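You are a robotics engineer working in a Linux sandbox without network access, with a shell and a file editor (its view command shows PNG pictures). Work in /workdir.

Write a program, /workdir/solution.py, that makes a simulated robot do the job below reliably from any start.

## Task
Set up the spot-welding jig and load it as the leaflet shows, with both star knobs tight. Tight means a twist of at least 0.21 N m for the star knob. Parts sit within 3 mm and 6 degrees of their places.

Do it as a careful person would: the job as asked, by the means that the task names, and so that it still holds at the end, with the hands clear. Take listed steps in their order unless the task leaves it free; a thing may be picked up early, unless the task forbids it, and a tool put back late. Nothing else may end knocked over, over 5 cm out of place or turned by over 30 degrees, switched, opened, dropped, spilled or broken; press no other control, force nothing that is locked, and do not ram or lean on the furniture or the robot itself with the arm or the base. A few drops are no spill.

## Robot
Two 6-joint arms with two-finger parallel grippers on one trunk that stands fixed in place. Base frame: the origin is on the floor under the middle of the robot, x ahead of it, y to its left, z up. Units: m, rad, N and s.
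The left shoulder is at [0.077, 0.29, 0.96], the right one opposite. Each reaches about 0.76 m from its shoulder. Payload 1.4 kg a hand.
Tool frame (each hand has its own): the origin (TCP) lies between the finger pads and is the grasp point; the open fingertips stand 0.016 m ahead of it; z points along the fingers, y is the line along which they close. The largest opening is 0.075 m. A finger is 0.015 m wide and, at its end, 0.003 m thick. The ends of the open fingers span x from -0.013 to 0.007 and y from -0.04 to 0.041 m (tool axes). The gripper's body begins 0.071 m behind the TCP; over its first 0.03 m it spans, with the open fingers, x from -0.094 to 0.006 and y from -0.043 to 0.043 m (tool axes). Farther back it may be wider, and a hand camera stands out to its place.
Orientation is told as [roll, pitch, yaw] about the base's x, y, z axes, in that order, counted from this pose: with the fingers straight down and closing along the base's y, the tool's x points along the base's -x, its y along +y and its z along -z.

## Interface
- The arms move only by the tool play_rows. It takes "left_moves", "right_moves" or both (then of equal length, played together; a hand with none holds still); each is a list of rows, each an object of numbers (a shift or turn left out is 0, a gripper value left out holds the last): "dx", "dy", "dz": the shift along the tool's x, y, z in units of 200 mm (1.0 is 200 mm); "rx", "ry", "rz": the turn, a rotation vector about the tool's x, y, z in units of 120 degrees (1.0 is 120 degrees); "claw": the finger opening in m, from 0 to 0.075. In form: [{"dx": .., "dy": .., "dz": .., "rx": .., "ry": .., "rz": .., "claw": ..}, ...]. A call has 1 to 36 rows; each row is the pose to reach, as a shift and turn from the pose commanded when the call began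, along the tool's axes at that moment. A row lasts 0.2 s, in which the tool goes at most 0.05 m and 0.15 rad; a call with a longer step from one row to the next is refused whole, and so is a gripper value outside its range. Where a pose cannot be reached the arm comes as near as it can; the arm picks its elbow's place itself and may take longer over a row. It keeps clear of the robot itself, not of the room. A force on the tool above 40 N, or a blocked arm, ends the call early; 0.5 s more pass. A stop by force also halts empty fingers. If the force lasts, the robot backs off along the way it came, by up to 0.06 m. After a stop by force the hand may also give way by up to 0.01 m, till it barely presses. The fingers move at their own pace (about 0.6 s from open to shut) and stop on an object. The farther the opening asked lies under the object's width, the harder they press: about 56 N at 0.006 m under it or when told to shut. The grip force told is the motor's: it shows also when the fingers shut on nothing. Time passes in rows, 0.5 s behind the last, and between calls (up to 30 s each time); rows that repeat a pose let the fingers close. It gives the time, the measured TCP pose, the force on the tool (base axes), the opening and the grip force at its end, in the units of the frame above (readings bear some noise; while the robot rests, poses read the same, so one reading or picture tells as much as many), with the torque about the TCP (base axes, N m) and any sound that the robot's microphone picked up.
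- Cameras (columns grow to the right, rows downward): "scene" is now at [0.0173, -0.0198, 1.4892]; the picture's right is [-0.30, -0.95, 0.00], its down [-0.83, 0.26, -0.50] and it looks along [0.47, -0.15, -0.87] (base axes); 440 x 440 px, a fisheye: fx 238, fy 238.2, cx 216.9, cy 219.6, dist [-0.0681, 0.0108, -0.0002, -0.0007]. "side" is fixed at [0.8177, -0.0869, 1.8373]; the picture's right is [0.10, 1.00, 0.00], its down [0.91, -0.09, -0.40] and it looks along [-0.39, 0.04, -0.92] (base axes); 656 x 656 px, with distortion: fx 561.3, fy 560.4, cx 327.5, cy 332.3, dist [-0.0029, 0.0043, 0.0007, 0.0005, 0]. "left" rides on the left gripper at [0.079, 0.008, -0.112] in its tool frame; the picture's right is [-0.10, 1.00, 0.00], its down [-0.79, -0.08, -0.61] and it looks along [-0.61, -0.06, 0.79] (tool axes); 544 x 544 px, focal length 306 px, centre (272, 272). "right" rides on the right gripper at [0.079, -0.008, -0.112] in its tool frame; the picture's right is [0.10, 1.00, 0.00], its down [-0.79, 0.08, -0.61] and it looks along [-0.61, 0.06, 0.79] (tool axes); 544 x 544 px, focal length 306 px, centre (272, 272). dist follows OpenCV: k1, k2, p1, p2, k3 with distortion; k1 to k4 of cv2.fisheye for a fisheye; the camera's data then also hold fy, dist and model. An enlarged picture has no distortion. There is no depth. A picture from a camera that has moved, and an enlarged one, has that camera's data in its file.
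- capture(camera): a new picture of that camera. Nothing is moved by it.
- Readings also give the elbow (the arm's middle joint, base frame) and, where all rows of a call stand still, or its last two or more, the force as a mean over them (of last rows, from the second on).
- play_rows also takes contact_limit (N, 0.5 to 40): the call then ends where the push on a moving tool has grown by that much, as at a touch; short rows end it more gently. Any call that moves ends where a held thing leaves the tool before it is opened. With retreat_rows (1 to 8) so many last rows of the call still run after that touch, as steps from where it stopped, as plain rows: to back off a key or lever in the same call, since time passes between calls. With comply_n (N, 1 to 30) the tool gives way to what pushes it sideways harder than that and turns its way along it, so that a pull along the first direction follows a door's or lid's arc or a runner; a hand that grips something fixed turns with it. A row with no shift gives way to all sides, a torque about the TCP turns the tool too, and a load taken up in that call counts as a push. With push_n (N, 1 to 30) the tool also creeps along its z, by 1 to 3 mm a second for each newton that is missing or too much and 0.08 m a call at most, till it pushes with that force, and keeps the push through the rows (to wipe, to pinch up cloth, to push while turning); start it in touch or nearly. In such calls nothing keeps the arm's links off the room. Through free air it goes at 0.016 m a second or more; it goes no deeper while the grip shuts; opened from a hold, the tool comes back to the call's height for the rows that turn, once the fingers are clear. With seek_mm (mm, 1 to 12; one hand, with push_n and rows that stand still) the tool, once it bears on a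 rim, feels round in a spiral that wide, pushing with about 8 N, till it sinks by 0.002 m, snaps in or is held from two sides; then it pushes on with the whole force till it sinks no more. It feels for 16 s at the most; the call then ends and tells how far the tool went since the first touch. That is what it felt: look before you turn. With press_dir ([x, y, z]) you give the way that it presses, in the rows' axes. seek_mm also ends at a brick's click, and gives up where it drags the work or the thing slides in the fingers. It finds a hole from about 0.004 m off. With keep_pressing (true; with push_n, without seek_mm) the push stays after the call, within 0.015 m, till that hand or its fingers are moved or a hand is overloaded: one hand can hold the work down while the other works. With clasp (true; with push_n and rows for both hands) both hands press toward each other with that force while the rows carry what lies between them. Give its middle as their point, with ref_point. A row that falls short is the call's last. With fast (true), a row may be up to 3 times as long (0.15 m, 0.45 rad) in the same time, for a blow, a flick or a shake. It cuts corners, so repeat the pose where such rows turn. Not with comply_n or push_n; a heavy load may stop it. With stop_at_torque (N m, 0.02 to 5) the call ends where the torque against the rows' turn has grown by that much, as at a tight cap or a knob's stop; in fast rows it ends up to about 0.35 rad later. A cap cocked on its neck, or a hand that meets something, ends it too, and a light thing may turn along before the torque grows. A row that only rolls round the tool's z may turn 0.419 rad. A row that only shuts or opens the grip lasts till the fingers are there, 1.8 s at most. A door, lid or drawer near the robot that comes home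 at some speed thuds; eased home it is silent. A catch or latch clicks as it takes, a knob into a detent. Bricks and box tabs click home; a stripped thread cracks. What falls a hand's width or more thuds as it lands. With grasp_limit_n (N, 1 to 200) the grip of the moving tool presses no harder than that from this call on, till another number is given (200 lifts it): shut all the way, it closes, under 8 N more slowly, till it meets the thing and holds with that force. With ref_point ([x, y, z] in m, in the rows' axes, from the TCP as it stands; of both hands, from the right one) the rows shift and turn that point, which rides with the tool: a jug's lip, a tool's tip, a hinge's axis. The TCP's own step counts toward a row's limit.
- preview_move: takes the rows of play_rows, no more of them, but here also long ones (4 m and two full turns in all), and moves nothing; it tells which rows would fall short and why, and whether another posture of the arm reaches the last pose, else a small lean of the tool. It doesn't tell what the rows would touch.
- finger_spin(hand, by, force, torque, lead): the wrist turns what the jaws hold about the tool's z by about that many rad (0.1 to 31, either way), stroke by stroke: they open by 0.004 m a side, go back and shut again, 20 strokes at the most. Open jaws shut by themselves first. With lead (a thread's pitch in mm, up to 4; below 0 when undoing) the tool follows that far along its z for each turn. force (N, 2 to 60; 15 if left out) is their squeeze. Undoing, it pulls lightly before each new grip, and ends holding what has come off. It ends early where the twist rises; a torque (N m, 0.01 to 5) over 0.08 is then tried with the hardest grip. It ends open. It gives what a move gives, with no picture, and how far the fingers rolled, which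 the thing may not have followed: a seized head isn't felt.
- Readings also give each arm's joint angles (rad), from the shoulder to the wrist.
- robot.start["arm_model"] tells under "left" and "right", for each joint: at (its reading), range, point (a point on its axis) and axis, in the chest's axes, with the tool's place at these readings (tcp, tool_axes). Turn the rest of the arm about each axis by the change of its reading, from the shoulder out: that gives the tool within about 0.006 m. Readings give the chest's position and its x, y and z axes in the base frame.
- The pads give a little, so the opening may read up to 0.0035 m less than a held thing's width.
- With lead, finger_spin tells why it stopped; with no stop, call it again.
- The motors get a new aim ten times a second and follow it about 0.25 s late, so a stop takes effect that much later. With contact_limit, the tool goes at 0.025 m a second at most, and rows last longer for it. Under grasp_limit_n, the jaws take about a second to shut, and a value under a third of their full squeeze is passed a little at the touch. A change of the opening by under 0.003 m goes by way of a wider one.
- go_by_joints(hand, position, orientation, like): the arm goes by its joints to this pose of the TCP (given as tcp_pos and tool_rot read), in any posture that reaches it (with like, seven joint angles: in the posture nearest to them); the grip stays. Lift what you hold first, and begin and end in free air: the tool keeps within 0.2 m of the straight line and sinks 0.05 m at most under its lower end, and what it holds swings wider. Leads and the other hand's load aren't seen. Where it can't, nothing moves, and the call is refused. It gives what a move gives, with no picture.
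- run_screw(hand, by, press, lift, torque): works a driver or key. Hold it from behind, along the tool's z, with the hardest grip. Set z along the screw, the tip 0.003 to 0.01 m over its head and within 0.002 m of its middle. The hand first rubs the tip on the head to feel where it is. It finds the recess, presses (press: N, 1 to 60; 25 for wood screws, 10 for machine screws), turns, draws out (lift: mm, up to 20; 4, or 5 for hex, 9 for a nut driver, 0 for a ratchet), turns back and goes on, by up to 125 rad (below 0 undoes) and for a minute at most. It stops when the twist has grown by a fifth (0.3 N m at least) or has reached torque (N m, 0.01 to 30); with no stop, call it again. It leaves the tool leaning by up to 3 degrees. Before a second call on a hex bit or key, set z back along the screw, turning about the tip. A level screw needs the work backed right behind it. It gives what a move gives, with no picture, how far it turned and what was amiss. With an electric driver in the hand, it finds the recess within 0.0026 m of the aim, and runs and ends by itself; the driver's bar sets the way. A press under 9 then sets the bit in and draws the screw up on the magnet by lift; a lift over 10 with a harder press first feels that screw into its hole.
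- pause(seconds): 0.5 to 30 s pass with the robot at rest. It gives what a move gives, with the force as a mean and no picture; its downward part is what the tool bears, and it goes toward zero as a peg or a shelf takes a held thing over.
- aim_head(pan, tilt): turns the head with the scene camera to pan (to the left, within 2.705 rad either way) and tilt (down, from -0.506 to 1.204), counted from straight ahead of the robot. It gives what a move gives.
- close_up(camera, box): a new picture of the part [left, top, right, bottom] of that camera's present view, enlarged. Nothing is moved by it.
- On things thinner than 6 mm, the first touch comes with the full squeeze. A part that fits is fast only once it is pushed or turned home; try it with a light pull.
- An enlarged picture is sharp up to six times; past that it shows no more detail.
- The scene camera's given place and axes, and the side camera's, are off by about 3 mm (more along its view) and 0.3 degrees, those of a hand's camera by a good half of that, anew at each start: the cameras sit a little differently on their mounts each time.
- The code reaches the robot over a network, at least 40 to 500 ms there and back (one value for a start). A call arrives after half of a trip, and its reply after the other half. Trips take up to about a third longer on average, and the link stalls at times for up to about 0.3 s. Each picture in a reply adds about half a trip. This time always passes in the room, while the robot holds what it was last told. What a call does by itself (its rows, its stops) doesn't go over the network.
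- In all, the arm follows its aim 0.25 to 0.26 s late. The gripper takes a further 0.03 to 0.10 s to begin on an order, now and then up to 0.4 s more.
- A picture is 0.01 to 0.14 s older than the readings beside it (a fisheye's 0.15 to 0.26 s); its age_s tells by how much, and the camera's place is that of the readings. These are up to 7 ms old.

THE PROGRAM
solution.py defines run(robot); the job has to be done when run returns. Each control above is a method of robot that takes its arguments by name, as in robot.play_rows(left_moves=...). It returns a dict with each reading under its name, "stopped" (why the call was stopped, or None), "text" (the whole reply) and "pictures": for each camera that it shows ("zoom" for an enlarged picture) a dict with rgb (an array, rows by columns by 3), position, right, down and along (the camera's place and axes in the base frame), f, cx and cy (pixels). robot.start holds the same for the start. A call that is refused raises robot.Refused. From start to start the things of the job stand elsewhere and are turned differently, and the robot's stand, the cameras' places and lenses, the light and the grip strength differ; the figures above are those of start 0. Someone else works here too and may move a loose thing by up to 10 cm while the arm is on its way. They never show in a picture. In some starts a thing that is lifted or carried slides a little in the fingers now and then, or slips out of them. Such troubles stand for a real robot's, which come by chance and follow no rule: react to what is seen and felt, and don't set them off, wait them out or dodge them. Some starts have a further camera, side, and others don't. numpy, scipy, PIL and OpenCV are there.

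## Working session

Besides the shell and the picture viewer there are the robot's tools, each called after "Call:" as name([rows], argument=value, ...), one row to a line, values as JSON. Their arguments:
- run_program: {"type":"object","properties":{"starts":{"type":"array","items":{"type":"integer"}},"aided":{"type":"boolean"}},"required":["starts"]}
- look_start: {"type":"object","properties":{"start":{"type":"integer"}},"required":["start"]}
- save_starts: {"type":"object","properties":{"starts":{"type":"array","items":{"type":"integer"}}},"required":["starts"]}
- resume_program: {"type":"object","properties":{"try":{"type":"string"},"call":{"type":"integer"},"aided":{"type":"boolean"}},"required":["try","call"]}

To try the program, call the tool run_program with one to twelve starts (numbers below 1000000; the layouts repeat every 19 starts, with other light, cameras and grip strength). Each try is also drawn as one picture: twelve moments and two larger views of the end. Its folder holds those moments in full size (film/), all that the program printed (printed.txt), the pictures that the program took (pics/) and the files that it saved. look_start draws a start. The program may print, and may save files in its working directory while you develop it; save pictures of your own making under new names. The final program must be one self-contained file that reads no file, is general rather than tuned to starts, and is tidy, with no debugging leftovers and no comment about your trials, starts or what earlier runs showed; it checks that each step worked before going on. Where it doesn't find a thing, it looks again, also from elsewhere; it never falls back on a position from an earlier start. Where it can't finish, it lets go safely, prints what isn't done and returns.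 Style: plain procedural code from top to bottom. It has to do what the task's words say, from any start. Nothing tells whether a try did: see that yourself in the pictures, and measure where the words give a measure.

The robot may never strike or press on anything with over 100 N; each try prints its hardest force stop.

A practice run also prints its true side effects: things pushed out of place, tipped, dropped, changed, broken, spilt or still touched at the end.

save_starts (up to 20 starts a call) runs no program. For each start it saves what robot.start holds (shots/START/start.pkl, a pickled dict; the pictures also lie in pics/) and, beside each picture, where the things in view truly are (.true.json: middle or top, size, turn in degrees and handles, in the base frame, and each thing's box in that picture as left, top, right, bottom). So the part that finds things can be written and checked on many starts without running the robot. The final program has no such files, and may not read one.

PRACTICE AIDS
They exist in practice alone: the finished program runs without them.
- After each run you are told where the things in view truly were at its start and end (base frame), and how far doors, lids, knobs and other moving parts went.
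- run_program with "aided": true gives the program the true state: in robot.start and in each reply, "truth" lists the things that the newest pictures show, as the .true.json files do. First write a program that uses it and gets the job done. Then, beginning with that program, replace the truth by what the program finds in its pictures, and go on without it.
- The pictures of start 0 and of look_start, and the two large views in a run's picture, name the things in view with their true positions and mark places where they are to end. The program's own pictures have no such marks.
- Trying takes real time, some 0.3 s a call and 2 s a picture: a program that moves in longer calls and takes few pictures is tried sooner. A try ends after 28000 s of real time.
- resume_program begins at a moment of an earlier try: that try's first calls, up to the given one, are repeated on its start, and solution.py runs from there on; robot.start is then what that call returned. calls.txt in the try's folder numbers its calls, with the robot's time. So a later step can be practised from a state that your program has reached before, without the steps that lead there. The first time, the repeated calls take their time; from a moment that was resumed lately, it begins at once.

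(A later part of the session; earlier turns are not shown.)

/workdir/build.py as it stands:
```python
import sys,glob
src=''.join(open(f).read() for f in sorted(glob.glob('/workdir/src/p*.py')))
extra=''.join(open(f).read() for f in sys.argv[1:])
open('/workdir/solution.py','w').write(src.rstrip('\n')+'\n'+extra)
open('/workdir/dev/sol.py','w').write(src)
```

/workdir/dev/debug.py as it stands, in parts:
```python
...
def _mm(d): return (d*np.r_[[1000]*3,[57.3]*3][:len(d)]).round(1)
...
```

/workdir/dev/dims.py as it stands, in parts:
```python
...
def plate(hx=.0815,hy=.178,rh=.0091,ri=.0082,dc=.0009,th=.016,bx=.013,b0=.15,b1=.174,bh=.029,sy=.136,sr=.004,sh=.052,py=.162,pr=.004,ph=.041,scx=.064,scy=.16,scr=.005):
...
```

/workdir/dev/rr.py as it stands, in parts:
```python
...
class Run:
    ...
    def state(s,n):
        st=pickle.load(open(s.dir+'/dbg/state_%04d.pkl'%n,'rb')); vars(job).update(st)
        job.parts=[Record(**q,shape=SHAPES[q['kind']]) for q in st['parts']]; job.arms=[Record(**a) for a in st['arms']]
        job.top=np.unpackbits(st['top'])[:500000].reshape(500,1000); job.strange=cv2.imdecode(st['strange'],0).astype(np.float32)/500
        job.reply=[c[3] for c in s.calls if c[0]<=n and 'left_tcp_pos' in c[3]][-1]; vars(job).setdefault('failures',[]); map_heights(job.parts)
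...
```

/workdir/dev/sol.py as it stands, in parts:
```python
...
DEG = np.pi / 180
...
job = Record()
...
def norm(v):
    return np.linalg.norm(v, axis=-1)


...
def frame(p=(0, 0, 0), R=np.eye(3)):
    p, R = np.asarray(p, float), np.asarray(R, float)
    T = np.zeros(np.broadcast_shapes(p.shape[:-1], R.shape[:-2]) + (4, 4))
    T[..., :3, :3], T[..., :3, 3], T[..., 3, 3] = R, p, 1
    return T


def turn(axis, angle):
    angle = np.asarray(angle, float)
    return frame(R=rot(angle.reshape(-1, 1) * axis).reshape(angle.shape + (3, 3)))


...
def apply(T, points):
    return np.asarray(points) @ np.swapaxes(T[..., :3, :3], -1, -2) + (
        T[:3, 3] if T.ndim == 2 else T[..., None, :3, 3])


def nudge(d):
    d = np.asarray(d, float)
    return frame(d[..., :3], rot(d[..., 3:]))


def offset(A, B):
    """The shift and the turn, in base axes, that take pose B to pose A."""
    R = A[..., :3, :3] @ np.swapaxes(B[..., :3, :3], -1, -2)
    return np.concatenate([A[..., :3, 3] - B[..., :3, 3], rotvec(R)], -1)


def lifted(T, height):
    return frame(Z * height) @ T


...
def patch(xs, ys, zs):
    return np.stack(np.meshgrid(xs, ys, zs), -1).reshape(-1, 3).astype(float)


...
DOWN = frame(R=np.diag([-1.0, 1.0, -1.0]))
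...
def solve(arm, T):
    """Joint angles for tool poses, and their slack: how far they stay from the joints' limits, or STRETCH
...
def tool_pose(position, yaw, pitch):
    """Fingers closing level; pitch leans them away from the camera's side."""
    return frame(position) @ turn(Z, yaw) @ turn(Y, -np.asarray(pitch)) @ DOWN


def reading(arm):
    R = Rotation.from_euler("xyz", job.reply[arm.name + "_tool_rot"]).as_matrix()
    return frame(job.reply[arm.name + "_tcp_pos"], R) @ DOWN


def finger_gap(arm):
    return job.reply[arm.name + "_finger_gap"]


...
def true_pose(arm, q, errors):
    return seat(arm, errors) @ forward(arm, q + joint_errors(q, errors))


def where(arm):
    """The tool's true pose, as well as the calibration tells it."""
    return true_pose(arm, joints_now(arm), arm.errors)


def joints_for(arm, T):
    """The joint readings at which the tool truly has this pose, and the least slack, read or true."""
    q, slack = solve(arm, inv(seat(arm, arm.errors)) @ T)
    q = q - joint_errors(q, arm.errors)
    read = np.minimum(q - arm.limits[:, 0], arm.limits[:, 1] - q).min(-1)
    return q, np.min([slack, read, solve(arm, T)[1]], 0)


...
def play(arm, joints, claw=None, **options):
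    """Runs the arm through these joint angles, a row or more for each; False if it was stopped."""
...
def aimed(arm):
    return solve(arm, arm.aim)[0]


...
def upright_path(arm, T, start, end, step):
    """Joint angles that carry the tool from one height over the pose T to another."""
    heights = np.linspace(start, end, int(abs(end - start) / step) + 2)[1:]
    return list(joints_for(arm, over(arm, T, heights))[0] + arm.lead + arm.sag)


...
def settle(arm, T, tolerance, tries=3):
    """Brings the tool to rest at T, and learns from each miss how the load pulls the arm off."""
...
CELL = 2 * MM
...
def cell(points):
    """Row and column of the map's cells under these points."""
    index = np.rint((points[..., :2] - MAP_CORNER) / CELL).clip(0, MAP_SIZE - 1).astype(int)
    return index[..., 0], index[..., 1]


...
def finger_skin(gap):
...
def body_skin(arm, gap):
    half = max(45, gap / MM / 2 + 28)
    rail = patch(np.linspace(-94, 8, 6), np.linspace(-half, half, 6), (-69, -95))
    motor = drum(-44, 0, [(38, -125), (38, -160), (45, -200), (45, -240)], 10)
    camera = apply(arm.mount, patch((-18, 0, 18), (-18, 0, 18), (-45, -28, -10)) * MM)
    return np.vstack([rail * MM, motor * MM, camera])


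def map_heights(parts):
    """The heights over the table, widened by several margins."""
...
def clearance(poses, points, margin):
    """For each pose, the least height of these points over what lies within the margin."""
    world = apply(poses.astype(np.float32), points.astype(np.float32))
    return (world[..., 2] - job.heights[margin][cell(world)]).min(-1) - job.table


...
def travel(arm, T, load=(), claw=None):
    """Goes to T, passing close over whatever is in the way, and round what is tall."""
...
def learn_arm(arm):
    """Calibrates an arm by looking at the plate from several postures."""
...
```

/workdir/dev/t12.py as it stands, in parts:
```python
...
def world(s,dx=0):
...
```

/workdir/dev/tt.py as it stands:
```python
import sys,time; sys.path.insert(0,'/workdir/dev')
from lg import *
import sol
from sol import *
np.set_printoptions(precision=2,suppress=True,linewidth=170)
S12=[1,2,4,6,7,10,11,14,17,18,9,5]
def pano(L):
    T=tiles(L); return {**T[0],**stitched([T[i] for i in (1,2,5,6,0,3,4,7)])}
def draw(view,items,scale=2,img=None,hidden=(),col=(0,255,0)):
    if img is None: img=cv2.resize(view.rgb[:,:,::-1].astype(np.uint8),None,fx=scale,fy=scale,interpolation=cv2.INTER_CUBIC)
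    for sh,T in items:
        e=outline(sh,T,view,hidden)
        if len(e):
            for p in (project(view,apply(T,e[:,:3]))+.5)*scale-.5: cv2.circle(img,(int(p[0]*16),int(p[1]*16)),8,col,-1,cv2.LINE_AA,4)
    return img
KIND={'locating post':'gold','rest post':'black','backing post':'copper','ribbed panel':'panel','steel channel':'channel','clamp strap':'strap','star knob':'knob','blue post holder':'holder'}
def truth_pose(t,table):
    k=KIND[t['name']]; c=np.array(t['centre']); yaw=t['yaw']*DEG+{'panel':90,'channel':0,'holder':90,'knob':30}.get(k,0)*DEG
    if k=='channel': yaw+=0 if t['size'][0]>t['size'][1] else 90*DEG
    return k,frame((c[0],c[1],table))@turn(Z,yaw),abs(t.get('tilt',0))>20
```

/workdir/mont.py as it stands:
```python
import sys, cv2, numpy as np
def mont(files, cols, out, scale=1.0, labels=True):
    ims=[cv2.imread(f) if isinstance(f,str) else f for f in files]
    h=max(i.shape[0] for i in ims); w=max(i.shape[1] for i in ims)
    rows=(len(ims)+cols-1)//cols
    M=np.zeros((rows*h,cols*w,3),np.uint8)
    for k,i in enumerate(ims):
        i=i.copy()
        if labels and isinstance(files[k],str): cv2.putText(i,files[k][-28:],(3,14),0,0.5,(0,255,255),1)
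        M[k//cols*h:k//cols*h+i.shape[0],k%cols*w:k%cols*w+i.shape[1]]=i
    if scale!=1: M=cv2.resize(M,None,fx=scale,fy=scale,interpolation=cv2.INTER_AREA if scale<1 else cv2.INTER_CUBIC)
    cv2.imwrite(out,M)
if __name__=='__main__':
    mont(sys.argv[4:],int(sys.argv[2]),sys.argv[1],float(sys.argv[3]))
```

```bash
cd /workdir; cat >> dev/rr.py <<'EOF'
def row_pose(row): return nudge(np.array([row[k] for k in ('dx','dy','dz','rx','ry','rz')])*np.r_[[.2]*3,[120*DEG]*3])
def trace(R,n0,n1,name=None,full=()):
    R.state(n0)
    for n in range(n0+1,n1+1):
        _,nm,k,r,p=R.by[n]
        if 'left_tcp_pos' in r: job.reply=r
        for arm in job.arms:
            rows=k.get(arm.name+'_moves')
            if rows:
                if n in full: print('   ',' '.join(str((true_pose(arm,solve(arm,arm.aim@row_pose(w))[0],arm.errors)[:3,3]*1000).round().astype(int)) for w in rows))
                arm.aim=arm.aim@row_pose(rows[-1])
                print(n,len(rows),'aim',(true_pose(arm,aimed(arm),arm.errors)[:3,3]*1000).round(),'miss',offset(reading(arm),arm.aim)*np.r_[[1000]*3,[57.3]*3],'F',r[arm.name+'_force'],'slack %.2f'%solve(arm,arm.aim)[1],'gap %.1f'%(finger_gap(arm)*1000),[(t['centre'],t['yaw']) for t in r.get('truth',[]) if name and name in t['name']],r['stopped'] or '')
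                if r['stopped']: arm.aim=reading(arm)
            if nm=='go_by_joints' and k['hand']==arm.name: arm.aim=frame(k['position'],Rotation.from_euler('xyz',k['orientation']).as_matrix())@DOWN
EOF
cat > dev/t16.py <<'EOF'
from rr import *
R=Run(15,25); trace(R,217,228,'panel',(224,226))
R=Run(15,24); trace(R,190,197,'backing',(194,))
EOF
OMP_NUM_THREADS=1 python3 dev/t16.py; python3 mont.py v/a.png 2 0.6 runs/015_start24/dbg/0177_*.jpg runs/015_start24/dbg/0193_*.jpg
```

```text
218 36 aim [572. 258. 905.] miss [ 0.54 -0.38  0.86 -0.5  -0.27 -0.15] F [6.8, -1.3, 0.8] slack 0.08 gap 39.0 [([0.396, -0.187, 0.75], -89.0)] 
219 25 aim [ 366. -182.  807.] miss [ -1.47   3.23 -11.48   1.27   0.93  -0.19] F [2.9, -8.8, -0.5] slack 0.09 gap 39.0 [([0.396, -0.187, 0.75], -89.0)] 
221 15 aim [ 366. -181.  759.] miss [ 1.66 -2.36  8.71 -0.65  0.1  -0.03] F [-0.3, 0.8, 1.0] slack 0.11 gap 39.0 [([0.396, -0.187, 0.75], -89.0)] 
222 8 aim [ 366. -181.  758.] miss [ 1.47 -2.46  7.61 -0.74  0.15 -0.1 ] F [1.0, -0.4, 0.6] slack 0.11 gap 39.0 [([0.396, -0.187, 0.75], -89.0)] 
223 5 aim [ 366. -181.  758.] miss [ 1.07 -1.66  6.21 -0.48  0.18 -0.33] F [-1.3, 5.5, 1.7] slack 0.11 gap 25.9 [([0.396, -0.187, 0.75], -89.0)] 
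    [ 365 -181  761] [ 365 -181  765] [ 365 -181  769] [ 365 -181  773] [ 365 -181  777] [ 365 -181  786] [ 365 -181  794] [ 365 -181  802] [ 365 -181  802]
224 9 aim [ 365. -181.  802.] miss [ -4.19   7.6  -28.31   2.02   1.66   0.24] F [0.7, -0.4, -4.4] slack 0.09 gap 25.9 [([0.39, -0.176, 0.757], -88.0)] 
    [ 361 -173  814] [ 361 -173  814] [ 379 -158  832] [ 395 -143  845] [ 411 -126  857] [ 425 -108  862] [438 -89 868] [449 -69 868] [459 -49 861] [468 -28 858] [475  -6 863] [480  17 867] [484  40 867] [487  63 865] [487  86 858] [486 109 858] [484 132 860] [479 155 862] [479 155 862] [479 155 845] [479 155 845] [479 155 845]
226 22 aim [479. 155. 845.] miss [-35.42 -14.42 -11.08  -0.55   7.9   -8.12] F [-6.0, 1.2, 5.4] slack 0.99 gap 26.0 [([0.467, 0.127, 0.813], -101.0)] 
227 7 aim [477. 156. 832.] miss [-35.09 -14.07  -4.13  -0.76   7.5   -8.31] F [-8.5, 2.0, 10.9] slack 0.99 gap 26.3 [([0.466, 0.128, 0.81], -101.0)] 
228 9 aim [489. 161. 834.] miss [-46.05 -19.29  -7.38  -0.04   9.78 -11.2 ] F [-12.2, 2.7, 10.3] slack 0.99 gap 26.4 [([0.467, 0.128, 0.81], -101.0)] 
191 36 aim [284. 133. 801.] miss [ 0.53  3.33 -2.34  0.63  0.47  0.13] F [1.4, 0.8, -1.9] slack 0.60 gap 38.3 [([0.46, 0.15, 0.765], -60.0), ([0.273, 0.126, 0.753], -15.0)] 
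192 4 aim [284. 133. 797.] miss [ 2.13  2.07  0.57  0.57 -0.34  0.04] F [0.2, 1.1, 0.0] slack 0.60 gap 38.3 [([0.46, 0.15, 0.765], -60.0), ([0.273, 0.126, 0.753], -15.0)] 
    [278 137 787] [278 137 787] [280 135 784] [281 134 782] [282 133 781] [282 133 781] [282 133 777] [282 133 774] [282 133 770] [282 133 766] [282 133 763] [282 133 759] [282 133 755] [282 133 752] [282 133 752]
194 15 aim [282. 133. 752.] miss [ 0.83  1.94  5.66  0.69 -0.49  0.09] F [-2.2, 3.3, 9.6] slack 0.60 gap 37.8 [([0.46, 0.15, 0.765], -60.0), ([0.273, 0.126, 0.753], -15.0)] 
195 1 aim [282. 134. 757.] miss [-0.3   0.7   1.    0.03  0.17  0.02] F [-1.4, 0.8, 1.0] slack 0.59 gap 37.8 [([0.46, 0.15, 0.765], -60.0), ([0.273, 0.126, 0.753], -15.0)] 
196 4 aim [282. 134. 757.] miss [-0.2   0.6   1.    0.03  0.17  0.02] F [-0.5, 1.0, 1.6] slack 0.59 gap 37.8 [([0.46, 0.15, 0.765], -60.0), ([0.273, 0.126, 0.753], -15.0)] 
197 9 aim [282. 136. 805.] miss [-0.9  -0.29 -1.63 -0.3   0.15  0.08] F [1.9, 0.6, -2.4] slack 0.59 gap 38.1 [([0.46, 0.15, 0.765], -60.0), ([0.273, 0.126, 0.753], -15.0)] 
```

View /workdir/v/a.png

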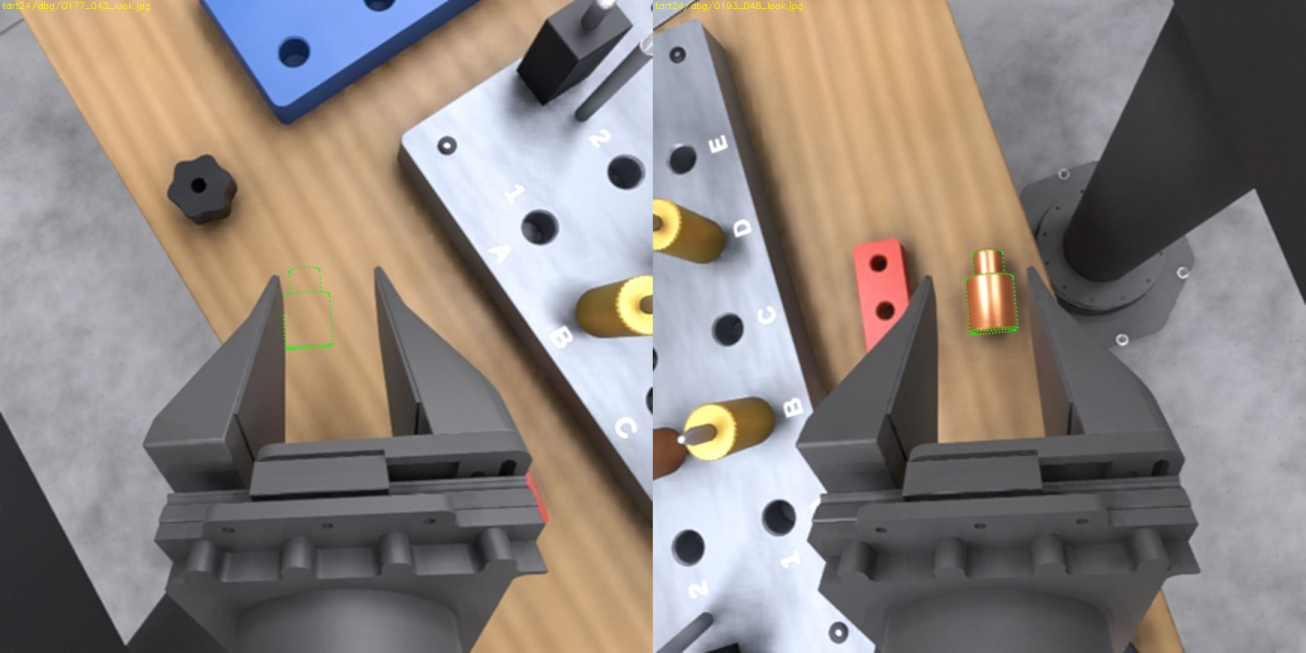

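```bash
cd /workdir; cat > dev/t16.py <<'EOF'
from rr import *
R=Run(15,24); 
for a,b in ((237,241),(280,285),(327,333)): trace(R,a,b); print(job.table)
EOF
OMP_NUM_THREADS=1 python3 dev/t16.py | cut -c1-120; python3 mont.py v/a.png 2 0.6 runs/015_start22/dbg/0633_*.jpg runs/015_start27/dbg/0536_*.jpg runs/015_start29/dbg/0294_*.jpg runs/015_start29/dbg/0306_*.jpg
```

```text
238 30 aim [285. 377. 796.] miss [-2.28  0.04  0.44  0.27  0.37 -0.09] F [-1.4, -0.4, 1.1] slack 0.72 gap 38.0 [] 
240 15 aim [285. 378. 749.] miss [ 0.59 -0.98 12.19 -0.9  -0.6   0.18] F [-2.1, -2.4, 11.8] slack 0.74 gap 37.7 [] 
241 2 aim [285. 377. 761.] miss [-0.2  -0.4   1.5  -0.33  0.19 -0.13] F [-0.5, -0.7, -0.5] slack 0.73 gap 38.0 [] 
0.7325331033599725
281 36 aim [358. 188. 815.] miss [-1.5  -2.19  3.91 -0.51 -0.26  0.48] F [0.5, -0.8, 1.1] slack 0.33 gap 38.1 [] 
282 7 aim [294. 159. 796.] miss [-2.19  1.96 -0.94  0.29  0.4   0.28] F [0.7, -2.3, 0.3] slack 0.45 gap 38.1 [] 
284 15 aim [292. 160. 749.] miss [ 0.5   1.64  9.66  0.47 -0.06 -0.08] F [-0.5, 1.0, 4.2] slack 0.58 gap 38.1 [] 
285 1 aim [293. 162. 758.] miss [-0.2 -0.2  0.7  0.  -0.   0. ] F [1.5, -2.3, 0.2] slack 0.55 gap 38.0 [] 
0.7325331033599725
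328 36 aim [362. 253. 816.] miss [ 1.3  -0.76  3.48 -0.88 -0.63  0.63] F [1.2, 0.1, 0.8] slack 0.58 gap 37.8 [] 
329 7 aim [309. 219. 797.] miss [-1.82 -0.41 -0.28 -0.46  0.11  0.54] F [-0.4, -1.1, 0.2] slack 0.70 gap 37.8 [] 
331 15 aim [305. 222. 750.] miss [ 1.07 -0.06  3.94 -0.14 -0.52 -0.02] F [-0.4, 1.6, 4.2] slack 0.85 gap 37.8 [] 
332 7 aim [307. 220. 749.] miss [-0.79  3.21  5.92  0.59  0.09 -0.04] F [-0.6, 1.9, 3.6] slack 0.85 gap 37.8 [] 
333 7 aim [308. 219. 747.] miss [-1.45  4.29  7.44  1.01  0.4  -0.15] F [-1.9, 2.8, 5.5] slack 0.86 gap 37.8 [] 
0.7325331033599725
```

View /workdir/v/a.png

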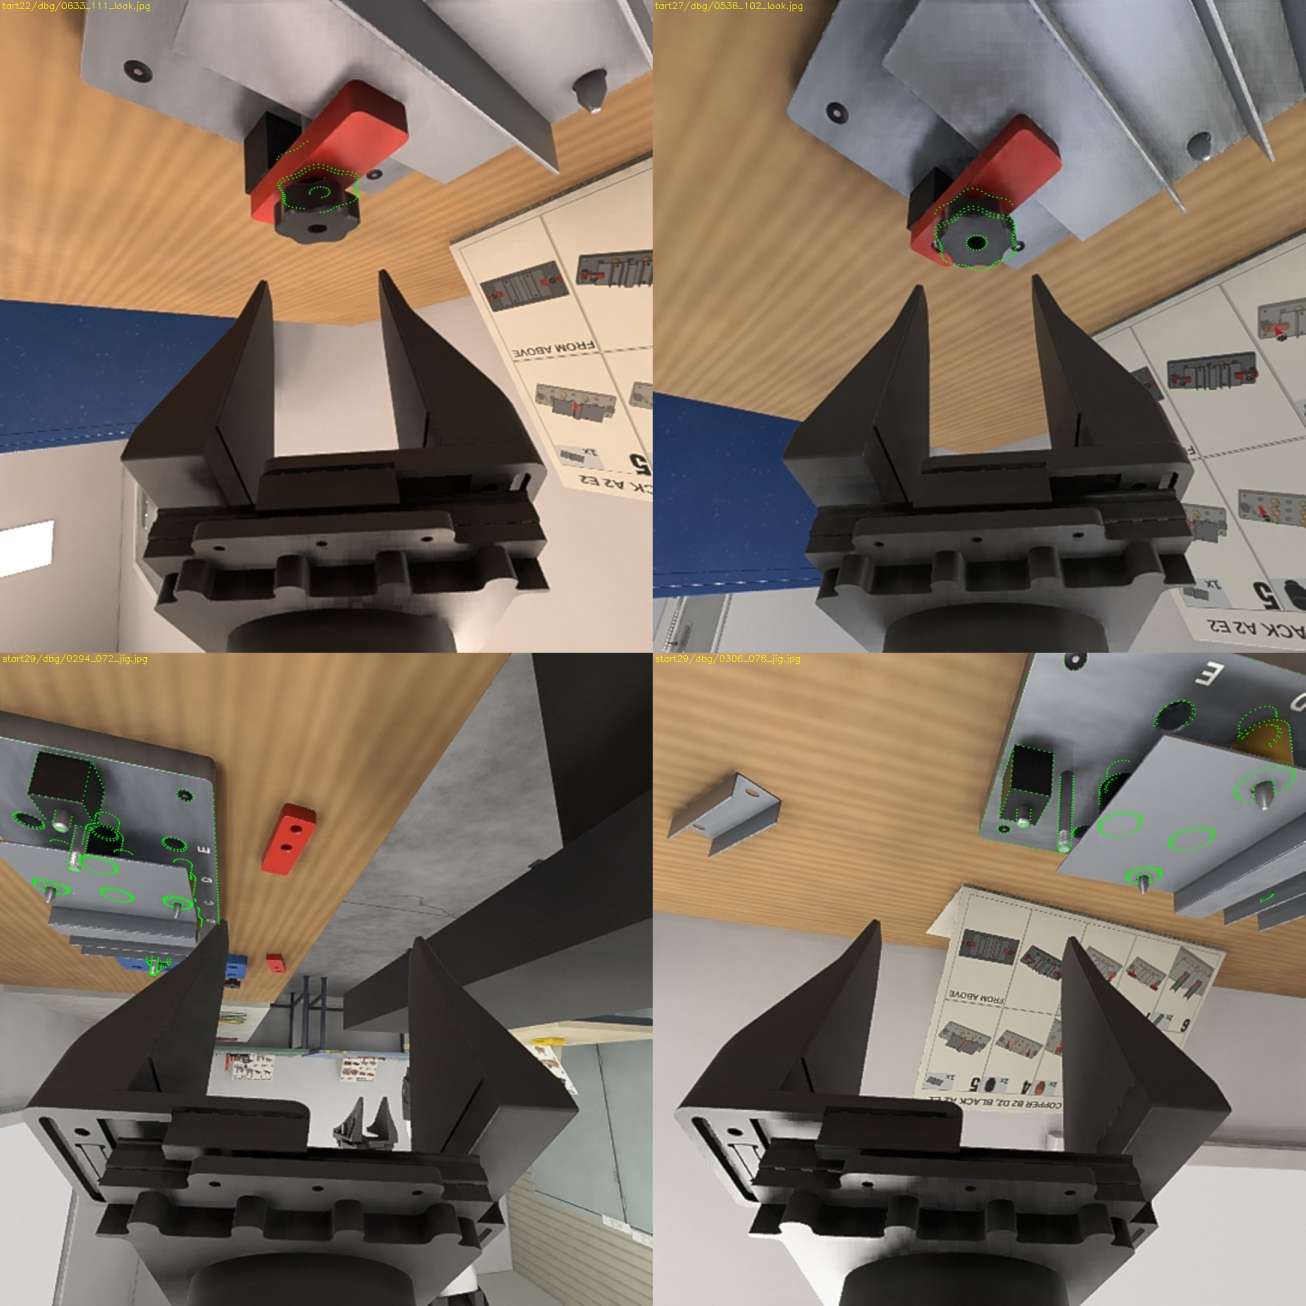

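```bash
cd /workdir; for s in 22 27 24 29; do echo == $s; grep stroke runs/015_start$s/log.txt | grep -B2 False | tail -5 | sed 's/  */ /g' | cut -c1-170; done; grep stroke runs/015_start22/log.txt | sed -n '15,22p' | sed 's/  */ /g' | cut -c1-170
```

```text
== 22
--
 616 1472 stroke True [ 2. 0.8 -0.6 0. 0.5 0.8] z 61.0 [([0.46, -0.136, 0.809], -147.0)] F [-6.1, 4.1, -0.5] M [-0.1, 0.15, 0.08] gap 32.9
 620 1480 stroke True [ 2.3 1. -0.4 -0. 0.3 0.8] z 60.9 [([0.46, -0.136, 0.809], 152.0)] F [0.6, -0.8, -0.1] M [-0.24, -0.22, 0.18] gap 32.4
 624 1487 stroke False [-3.2 0.7 0.2 -0.6 1.9 45.8] z 60.0 [([0.46, -0.136, 0.808], 138.0)] F [-1.6, 0.8, 1.3] M [-0.06, -0.3, -0.05] gap 32.9
 629 1493 stroke False [-3.3 1.2 -2. -0.5 1.2 40.9] z 57.8 [([0.46, -0.136, 0.808], 133.0)] F [0.3, 1.4, 2.2] M [-0.26, -0.28, -0.22] gap 32.6
== 27
--
 519 1372 stroke True [ 1.3 1.4 6.7 -0.8 0.1 1.7] z 70.7 [([0.46, -0.036, 0.809], 131.0)] F [-4.2, 3.5, 0.2] M [0.0, 0.5, 0.09] gap 32.9
 523 1384 stroke True [ 1.2 1.3 7. -0.9 -0.1 1.6] z 70.5 [([0.46, -0.036, 0.809], 14.0)] F [-3.5, 3.4, 0.9] M [0.02, 0.73, 0.08] gap 33.1
 527 1398 stroke False [ 1.6 1.5 7.6 -0.5 -0.1 5.3] z 70.7 [([0.46, -0.036, 0.809], -100.0)] F [2.6, -2.1, 1.7] M [-0.02, -0.34, -0.06] gap 32.8
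 532 1405 stroke False [ 1.4 -1.8 -2.7 0.6 -0.4 59.2] z 60.5 [([0.46, -0.036, 0.808], -103.0)] F [0.8, -0.5, -0.6] M [-0.05, 0.02, -0.08] gap 32.7
== 24
--
 705 1841 stroke True [ 0. -0.5 5.7 -0.5 0.3 1.1] z 69.1 [([0.46, -0.036, 0.809], -175.0)] F [-4.0, 3.7, 0.3] M [-0.05, 0.42, 0.1] gap 33.5
 709 1853 stroke True [ 0.3 0.4 6.2 -0.6 0.3 1. ] z 69.2 [([0.46, -0.036, 0.809], 67.0)] F [-4.2, 3.9, -0.2] M [0.0, 0.43, 0.09] gap 33.3
 713 1865 stroke False [ 0.4 -0.1 6.8 -0.7 0.8 12.5] z 68.6 [([0.46, -0.036, 0.809], -40.0)] F [1.6, -0.5, 0.8] M [-0.03, -0.31, -0.03] gap 33.5
 718 1873 stroke False [-2.7 -5.1 0.9 -3.8 4.1 68.7] z 60.2 [([0.46, -0.036, 0.808], -44.0)] F [0.3, 1.2, -0.4] M [0.14, 0.06, -0.1] gap 33.5
== 29
--
 557 1503 stroke True [ 0.5 0. 5.7 -0.2 -0.3 0.4] z 68.2 [([0.46, 0.064, 0.809], 31.0)] F [-0.9, -0.5, 1.5] M [-0.07, 0.11, 0.04] gap 32.4
 561 1518 stroke True [-0. -0.4 5.3 -0.3 -0.2 0.6] z 67.2 [([0.46, 0.064, 0.809], -148.0)] F [0.8, -0.7, -0.7] M [0.15, 0.41, 0.02] gap 32.3
 565 1532 stroke False [-0.9 -2.8 5.5 -0.8 -1.6 63.5] z 67.0 [([0.46, 0.064, 0.809], 94.0)] F [0.9, -0.9, 1.1] M [0.03, -0.29, -0.04] gap 32.4
 570 1540 stroke False [ -0.9 -6.9 6.3 -1. -2.8 120.8] z 66.2 [([0.46, 0.064, 0.808], 91.0)] F [-2.2, 0.8, -0.4] M [0.14, -0.02, -0.1] gap 32.2
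 476 1192 stroke True [ 0.6 1.2 2.2 -0. -0. 0.8] z 71.0 [([0.46, -0.136, 0.816], 121.0)] F [-4.8, 4.5, 0.2] M [-0.14, -0.02, 0.06] gap 32.2
 480 1200 stroke True [ 0.2 -0. 1.7 -0.4 0.3 1.3] z 70.3 [([0.46, -0.136, 0.816], 62.0)] F [-5.3, 2.9, 0.5] M [-0.1, 0.18, 0.06] gap 32.4
 484 1208 stroke True [ 0.1 -0.2 1.6 -0.3 0.3 1. ] z 70.0 [([0.46, -0.136, 0.815], 3.0)] F [-5.0, 4.2, -0.2] M [-0.12, 0.31, 0.12] gap 32.4
 488 1216 stroke True [ 0.4 -0.1 1.9 -0.3 0.3 1. ] z 70.0 [([0.46, -0.136, 0.815], -56.0)] F [-5.5, 4.2, -1.0] M [-0.13, 0.2, 0.07] gap 32.7
 492 1224 stroke True [ 0.7 0.5 1.1 -0.3 0.2 1.4] z 69.0 [([0.46, -0.136, 0.815], -115.0)] F [-7.6, 5.0, -0.6] M [-0.22, 0.11, 0.11] gap 32.7
 496 1232 stroke True [ 0.5 -0.2 1.9 -0.4 0.4 0.9] z 69.6 [([0.46, -0.136, 0.815], -174.0)] F [-5.2, 5.0, 0.3] M [-0.13, 0.14, 0.04] gap 32.9
 500 1241 stroke True [ 0. 0.3 -0.4 -0. 0.4 1.2] z 67.1 [([0.46, -0.136, 0.815], 127.0)] F [-6.6, 5.9, 0.3] M [-0.2, 0.27, 0.12] gap 32.7
 504 1248 stroke True [ 0.4 1.1 -0. -0. 0.2 1.4] z 67.3 [([0.46, -0.136, 0.814], 68.0)] F [-4.5, 3.1, -0.2] M [0.0, 0.31, 0.12] gap 33.0
```

```bash
cd /workdir; cat > dev/exp5.py <<'EOF'

def work():
    arm=job.arms[0]; map_heights(job.parts); learn_arm(arm); 
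    room = cv2.distanceTransform(job.top & (job.heights[2] == 0), cv2.DIST_L2, 3) * CELL
    grid = patch(np.arange(0.3, 0.5, 0.01), np.arange(0.1, 0.7, 0.01), job.table)
    grid=grid[(norm(grid[:,:2]-arm.base[:2])<.44)&(room[cell(grid)]>.04)]
    for p,s in [(p,0) for p in (0,-10,-20,-28,-34,-40,-45,10,20,30,40,50,56)]+[(0,20),(0,40),(0,0)]:
        base=tool_pose(grid+Z*.04,0,p*DEG)@turn(X,s*DEG)
        poses=np.vstack([frame(base[:,:3,3])@turn(Z,a)@frame(R=base[:,:3,:3]) for a in np.arange(0,360,15)*DEG])
        ok=clearance(poses,np.vstack([finger_skin(.038),body_skin(arm,.038)*1.2]),20)>0.002
        cost=np.where(ok&(joints_for(arm,poses)[1]>.15),norm(poses[:,:3,3]-(.35,.55,.78))-np.minimum(joints_for(arm,poses)[1],.4)*.2,np.inf)
        if np.isinf(cost.min()): print(p,s,'no pose'); continue
        T=poses[cost.argmin()]
        travel(arm,lifted(T,.02),claw=.038); settle(arm,lifted(T,.005),.002,2)
        out=[]
        for h in np.arange(0,-.036,-.003):
            play(arm,upright_path(arm,T,h+.003,h,.003)); out.append((where(arm)[2,3]-job.table)*1000)
            if where(arm)[2,3]-T[2,3]-h>.009: break
        print(p,s,T[:2,3].round(2),np.array(out[-6:]).round(1),job.reply['left_force'],flush=True)
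        play(arm,upright_path(arm,T,h,.03,.01))
EOF
python3 build.py dev/debug.py dev/exp5.py
```

```text
(no output)
```

Call:
run_program(starts=[0])

```text
start 0: the program ran to its end; ended at 325 s after 253 calls; force stops 0; side effects: none; picture: runs/016_start0/film.png
truly, at the start (base frame, m): locating post middle [0.542, 0.33, 0.768], turned 71.0 degrees; locating post middle [0.581, 0.031, 0.768], turned -114.0 degrees; locating post middle [0.649, 0.195, 0.768], turned 27.0 degrees; locating post middle [0.566, 0.112, 0.768], turned 5.0 degrees; rest post middle [0.33, -0.12, 0.761], turned -6.0 degrees; rest post middle [0.585, 0.269, 0.761], turned -2.0 degrees; backing post middle [0.654, 0.095, 0.761], turned -2.0 degrees; backing post middle [0.462, 0.296, 0.761], turned -140.0 degrees; ribbed panel middle [0.354, -0.441, 0.75], turned 106.0 degrees; steel channel middle [0.553, -0.334, 0.751], turned -60.0 degrees; clamp strap middle [0.593, -0.202, 0.746], turned -109.0 degrees; steel channel middle [0.488, -0.5, 0.751], turned -173.0 degrees; clamp strap middle [0.318, -0.246, 0.746], turned 58.0 degrees; star knob middle [0.273, 0.124, 0.749], turned 157.0 degrees; star knob middle [0.277, 0.236, 0.749], turned -179.0 degrees; blue post holder middle [0.44, 0.175, 0.749], turned -90.0 degrees
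truly, at the end (base frame, m): locating post middle [0.542, 0.33, 0.768], turned 71.0 degrees; locating post middle [0.581, 0.031, 0.768], turned -114.0 degrees; locating post middle [0.649, 0.195, 0.768], turned 27.0 degrees; locating post middle [0.566, 0.112, 0.768], turned 5.0 degrees; rest post middle [0.33, -0.12, 0.761], turned -6.0 degrees; rest post middle [0.585, 0.269, 0.761], turned -2.0 degrees; backing post middle [0.654, 0.095, 0.761], turned -2.0 degrees; backing post middle [0.462, 0.296, 0.761], turned -140.0 degrees; ribbed panel middle [0.354, -0.441, 0.75], turned 106.0 degrees; steel channel middle [0.553, -0.334, 0.751], turned -60.0 degrees; clamp strap middle [0.593, -0.202, 0.746], turned -109.0 degrees; steel channel middle [0.488, -0.5, 0.751], turned -173.0 degrees; clamp strap middle [0.318, -0.246, 0.746], turned 58.0 degrees; star knob middle [0.273, 0.124, 0.749], turned 157.0 degrees; star knob middle [0.277, 0.236, 0.749], turned -179.0 degrees; blue post holder middle [0.44, 0.175, 0.749], turned -90.0 degrees
0 0 [0.35 0.5 ] [22.  18.8 17.  16.9 16.7 16.6] [1.6, 0.1, 5.8]
-10 0 [0.35 0.5 ] [21.2 18.9 18.6 18.5 18.1 17.6] [-1.4, -2.7, 7.6]
-20 0 [0.35 0.5 ] [22.4 19.7 18.4 18.2 18.  17.7] [-3.0, -3.3, 9.9]
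-28 0 [0.35 0.5 ] [21.1 19.  18.7 18.2 18.1 17.9] [-2.4, -4.5, 9.6]
-34 0 [0.35 0.5 ] [21.4 19.4 18.4 18.3 18.  17.6] [-2.0, -2.6, 7.4]
-40 0 [0.35 0.5 ] [24.7 22.4 20.4 20.2 20.1 20. ] [-5.0, -0.7, 11.8]
-45 0 [0.35 0.5 ] [34.2 31.7 29.  28.8 28.5 29.3] [-2.8, -1.3, 10.7]
10 0 [0.35 0.5 ] [22.4 19.9 17.8 17.5 17.3 17. ] [-3.5, -1.5, 8.6]
20 0 [0.35 0.5 ] [22.7 20.4 18.  17.9 17.6 17.4] [-1.4, -1.1, 10.4]
30 0 [0.35 0.5 ] [21.4 18.4 17.8 17.6 17.4 17. ] [-7.4, -4.5, 16.0]
40 0 [0.35 0.5 ] [22.8 18.8 17.3 16.8 16.6 16.3] [-6.8, -3.5, 14.6]
50 0 [0.35 0.5 ] [20.2 16.9 16.  15.8 15.5 15.4] [-8.9, -4.7, 14.3]
56 0 [0.35 0.5 ] [19.9 17.1 15.1 14.9 14.6 14.1] [-11.1, -3.7, 15.7]
0 20 [0.35 0.5 ] [29.4 26.3 23.6 23.5 23.2 22.8] [-3.7, -1.3, 10.8]
0 40 [0.35 0.5 ] [30.6 27.2 27.1 27.  26.8 26.7] [-6.7, -1.2, 11.6]
0 0 [0.35 0.5 ] [22.  19.8 17.1 16.9 16.8 16.6] [-2.6, -1.0, 7.7]
```

```bash
cd /workdir; cat dev/t12.py; cat dev/t9.py; ls shots/12 shots/12/pics; ls runs/007_start17 runs/007_start17/pics | head -40
```

```text
from tt import *
def slot(x,y,z,yaw=0): return frame(np.array((x,y,z))*MM)@turn(Z,yaw*DEG)
STEPS=[("gold",[slot(x,y,-14) for x in(-50,50) for y in(-50,50)]),("copper",[slot(0,y,-14) for y in(-50,50)]),("black",[slot(0,y,-14) for y in(-100,100)]),
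("panel",[slot(0,0,28)]),("channel",[slot(0,y,29.2) for y in(-50,50)]),("strap",[slot(0,133*s,29.2,90*s) for s in(-1,1)]),("knob",[slot(0,136*s,51) for s in(-1,1)])]
def world(s,dx=0):
    st=pickle.load(open(f'/workdir/shots/{s}/start.pkl','rb')); job.reply=st
    job.arms=[make_arm(n,st) for n in('left','right')]
    for a in job.arms: a.errors[10]=dx
    tr=json.load(open(glob.glob(f'/workdir/shots/{s}/pics/*scene*.true.json')[0])); tr=tr['things'] if isinstance(tr,dict) else tr
    h=[t for t in tr if t['name'].startswith('blue')][0]['centre']
    job.table=.74; job.plate=frame(({6:.507,14:.507,17:.557}.get(s,.457),{11:0,18:.2}.get(s,round((h[1]-.275)*20)/20),.758)); job.parts=[]; job.failures=[]
    for t in tr:
        if t['name'] in KIND:
            k,T,ly=truth_pose(t,.74)
            if ly: T=resting(SHAPES[k],ON_SIDE,*T[:2,3],{4:85,5:89,7:88,10:-13,11:-92,18:-8}[s]*DEG,.74)
            job.parts.append(Record(kind=k,shape=SHAPES[k],T=T,seated=False))
    g=np.stack(np.meshgrid(np.arange(500)*CELL,np.arange(1000)*CELL-1-job.plate[1,3],indexing='ij'))
    leaf=(g[0]>job.plate[0,3]+.25)&(abs(g[1]-.05)<.23)
    job.top=((g[0]>.233)&(abs(g[1])<.64)&~leaf).astype(np.uint8); job.strange=((leaf|((abs(g[1])>.73)&(g[0]>.22)))*TALL).astype(np.float32)
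import json
def desc(c):
    T=c.T@c.G; return '%s p%d s%d'%(c.arm.name[0],round(np.arctan2(-T[2,0],-T[2,2])/DEG),round(np.arcsin(T[2,1])/DEG))
if __name__=='__main__':
  for s in [int(a) for a in sys.argv[2:]] or range(19):
    world(s,float(sys.argv[1])); t=time.time(); out=[]; n=0
    if lacking(): print('lack',lacking())
    for kind,slots in STEPS:
        slots=[job.plate@x for x in slots]; k=0
        while slots and k<12:
            k+=1; P=[p for p in job.parts if p.kind==kind and not p.seated]
            H=[h for h in(plan_hop(p,np.array(slots),False) for p in P) if h]
            if not H or min(h.cost for h in H)>5: H=[h for h in(plan_hop(p,np.array(slots),True) for p in P) if h]
            if not H:
                out.append('FAIL:%s%s'%(kind,[p.T[:2,3].round(3).tolist() for p in P]))
                for p,x in zip(P,slots): p.T=x; p.seated=True
                break
            h=min(H,key=lambda h:h.cost); h.part.T=h.put.T; n+=1
            h.goal=int(np.argmin([norm(x[:3,3]-h.put.T[:3,3]) for x in slots])) if h.final else None
            if h.goal is not None: slots.pop(h.goal); h.part.seated=True
            if h.goal is None or h.cost>4: out.append('%s(%s>%s%s %.1f)'%(kind[:3],desc(h.pick),desc(h.put)[2:-3],'' if h.goal is not None else '*',h.cost))
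    print(s,n,'hops',round(time.time()-t),'s',' '.join(out),flush=True)
from tt import *
ims=[]
for s in [int(a) for a in sys.argv[1:]] or S12:
    L=load(7,s); p=pano(L); v=make_view(p,camera_pose(p)); t=time.time(); job.parts=[]
    assert find_plate(v); t1=time.time()
    col=colour_maps(v); map_table(v,col,[]); t2=time.time(); detect(v,col); map_table(v,col,job.parts)
    print(s,'t',round(t1-t,1),round(t2-t1,1),round(time.time()-t2,1),'lack',lacking(),' '.join('%s%s%.2f'%(q.kind[:3],'_' if q.T[2,2]<.5 else ':',q.rating) for q in job.parts))
    for tr in L[0][2]['truth']:
        if tr['name'] in KIND:
            k,T,ly=truth_pose(tr,job.table); c=[q for q in job.parts if q.kind==k and norm(centre_of(q.shape,q.T)[:2]-T[:2,3])<.016 and (q.T[2,2]<.5)==ly]
            if not c or (SHAPES[k].turns and abs(wrapped(heading(c[0].T)-heading(T),2*np.pi/SHAPES[k].turns))>.12): print('   MISS',k,tr['centre'],ly,c and (heading(c[0].T)/DEG,heading(T)/DEG))
    im=draw(v,things(job.parts),1); m=np.dstack([job.top*90,job.strange*800,job.strange*800]).clip(0,255).astype(np.uint8)[::-1,::-1]
    ims.append(np.hstack([im[:,200:1560],cv2.resize(m,(880,440))]))
mont(ims[:4],1,'/workdir/v/a.png',.8)
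shots/12:
pics
start.pkl

shots/12/pics:
000_left.json
000_left.png
000_left.true.json
000_right.json
000_right.png
000_right.true.json
000_scene.json
000_scene.png
000_scene.true.json
000_side.json
000_side.png
000_side.true.json
runs/007_start17:
calls.txt
film
film.png
log.pkl
pics
printed.txt
solution.py

runs/007_start17/pics:
000_left.json
000_left.png
000_right.json
000_right.png
000_scene.json
000_scene.png
000_side.json
000_side.png
005_scene.json
005_scene.png
006_zoom.json
006_zoom.png
007_zoom.json
007_zoom.png
008_zoom.json
008_zoom.png
009_zoom.json
009_zoom.png
010_zoom.json
010_zoom.png
011_zoom.json
011_zoom.png
012_zoom.json
012_zoom.png
013_zoom.json
013_zoom.png
016_left.json
016_left.png
018_left.json
018_left.png
```

```bash
cd /workdir; cat > dev/t17.py <<'EOF'
from t12 import *
world(17); arm=job.arms[0]
print(arm.limits.round(2).tolist(), np.round(arm.links,3), arm.tcp, arm.base, arm.bend)
r=np.arange(.5,.8,.002)
for z in (.76,.775,.80):
  out=[]
  for p,fl in [(p,0) for p in (0,20,34,44,50,56,62,68,75,85)]+[(p,np.pi) for p in (-20,-34,-40,-45)]:
    T=tool_pose(np.c_[arm.base[0]+r,0*r+.3,0*r+z],fl,p*DEG); s=solve(arm,T)[1]; out.append('%d:%.3f'%(p,r[s>.02].max() if (s>.02).any() else 0))
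  print(z,*out)
out=[]
for p,sl in [(40,20),(40,40),(20,40),(0,45),(0,60),(-20,60)]:
  best=0
  for yaw in np.arange(-180,180,10)*DEG:
    T=tool_pose(np.c_[arm.base[0]+r,0*r+.3,0*r+.77],yaw,p*DEG)@turn(X,sl*DEG); s=solve(arm,T)[1]; best=max(best,r[s>.02].max() if (s>.02).any() else 0)
  out.append('%d/%d:%.3f'%(p,sl,best))
print(*out)
for s in range(19):
    world(s); print(s,' '.join('%s(%.3f,%.3f r%.3f)'%(p.kind,*p.T[:2,3],min(norm(p.T[:2,3]-a.base[:2]) for a in job.arms)) for p in job.parts if min(norm(p.T[:2,3]-a.base[:2]) for a in job.arms)>.615), 'plate',job.plate[:2,3])
EOF
OMP_NUM_THREADS=1 python3 dev/t17.py
```

```text
[[-3.02, 2.58], [-1.54, 2.06], [0.03, 3.05], [-1.54, 1.54], [-1.54, 1.54], [-2.06, 2.06]] [0.02 0.26 0.25 0.07] [0.04 0.   0.17] [0.06 0.3  0.96] 0.2397682107215582
0.76 0:0.000 20:0.570 34:0.628 44:0.666 50:0.688 56:0.706 62:0.720 68:0.734 75:0.744 85:0.748 -20:0.000 -34:0.000 -40:0.000 -45:0.000
0.775 0:0.000 20:0.570 34:0.628 44:0.666 50:0.688 56:0.706 62:0.722 68:0.734 75:0.746 85:0.752 -20:0.000 -34:0.000 -40:0.000 -45:0.000
0.8 0:0.000 20:0.566 34:0.626 44:0.664 50:0.686 56:0.706 62:0.722 68:0.736 75:0.750 85:0.758 -20:0.000 -34:0.000 -40:0.000 -45:0.000
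40/20:0.670 40/40:0.708 20/40:0.688 0/45:0.708 0/60:0.740 -20/60:0.748
0 copper(0.654,0.095 r0.629) plate [ 0.46 -0.1 ]
1 gold(0.689,0.440 r0.644) channel(0.652,0.009 r0.660) plate [0.46 0.2 ]
2 gold(0.645,0.566 r0.643) plate [0.46 0.2 ]
3  plate [0.46 0.  ]
4  plate [0.46 0.05]
5  plate [0.46 0.1 ]
6 gold(0.654,0.576 r0.655) plate [0.51 0.15]
7 channel(0.652,-0.115 r0.620) plate [0.46 0.2 ]
8 black(0.679,0.429 r0.632) plate [0.46 0.1 ]
9  plate [0.46 0.1 ]
10  plate [0.46 0.2 ]
11 channel(0.695,-0.384 r0.641) plate [0.46 0.  ]
12 gold(0.706,0.426 r0.658) plate [0.46 0.2 ]
13 channel(0.657,-0.002 r0.667) plate [0.46 0.2 ]
14 black(0.641,-0.080 r0.621) channel(0.694,-0.522 r0.672) plate [ 0.51 -0.15]
15  plate [ 0.46 -0.2 ]
16  plate [ 0.46 -0.1 ]
17 gold(0.701,0.096 r0.673) black(0.684,-0.097 r0.656) channel(0.718,-0.244 r0.660) knob(0.744,0.214 r0.689) plate [0.56 0.  ]
18  plate [0.46 0.2 ]
```

View /workdir/shots/17/pics/000_side.png

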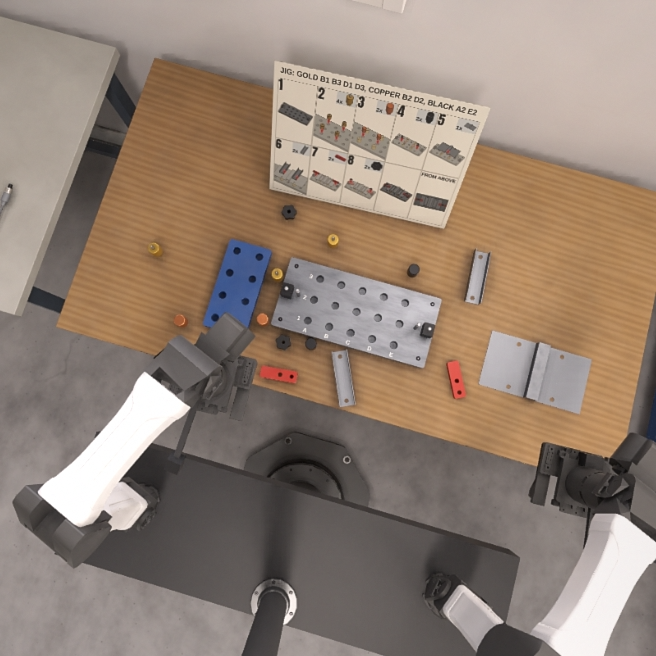

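```bash
cd /workdir; cat > dev/exp5.py <<'EOF'

def work():
    arm=job.arms[0]; map_heights(job.parts); learn_arm(arm); 
    for p,s,yaw,xy in [(p,0,25,(.62,.58)) for p in (40,48,53,58,63,68,75)]+[(55,20,10,(.62,.58)),(55,-20,40,(.62,.58)),(0,50,-65,(.62,.58)),(0,60,-65,(.62,.58)),(0,70,-65,(.62,.58))]+[(p,0,-30,(.42,.58)) for p in (-38,-42,-46,-52)]:
        T=tool_pose((*xy,job.table),yaw*DEG,p*DEG)@turn(X,s*DEG)
        if joints_for(arm,lifted(T,.03))[1]<0: T=tool_pose((*xy,job.table),yaw*DEG,p*DEG)@turn(X,-s*DEG)
        need=job.table-apply(T,np.vstack([finger_skin(.038),body_skin(arm,.038)]))[:,2].min()
        T=lifted(T,need+.018)
        if joints_for(arm,T)[1]<.03: print(p,s,'no pose'); continue
        travel(arm,lifted(T,.02),claw=.038); settle(arm,lifted(T,.005),.002,2)
        out=[]
        for h in np.arange(0,-.066,-.004):
            play(arm,upright_path(arm,T,h+.004,h,.004)); out.append((where(arm)[2,3]-job.table)*1000)
            if where(arm)[2,3]-T[2,3]-h>.011: break
        print(p,s,'model %.1f'%(need*1000),np.array(out[-5:]).round(1),_mm(offset(where(arm),T))[3:],job.reply['left_force'],flush=True)
        play(arm,upright_path(arm,T,h,.03,.01))
EOF
python3 build.py dev/debug.py dev/exp5.py
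```

```text
(no output)
```

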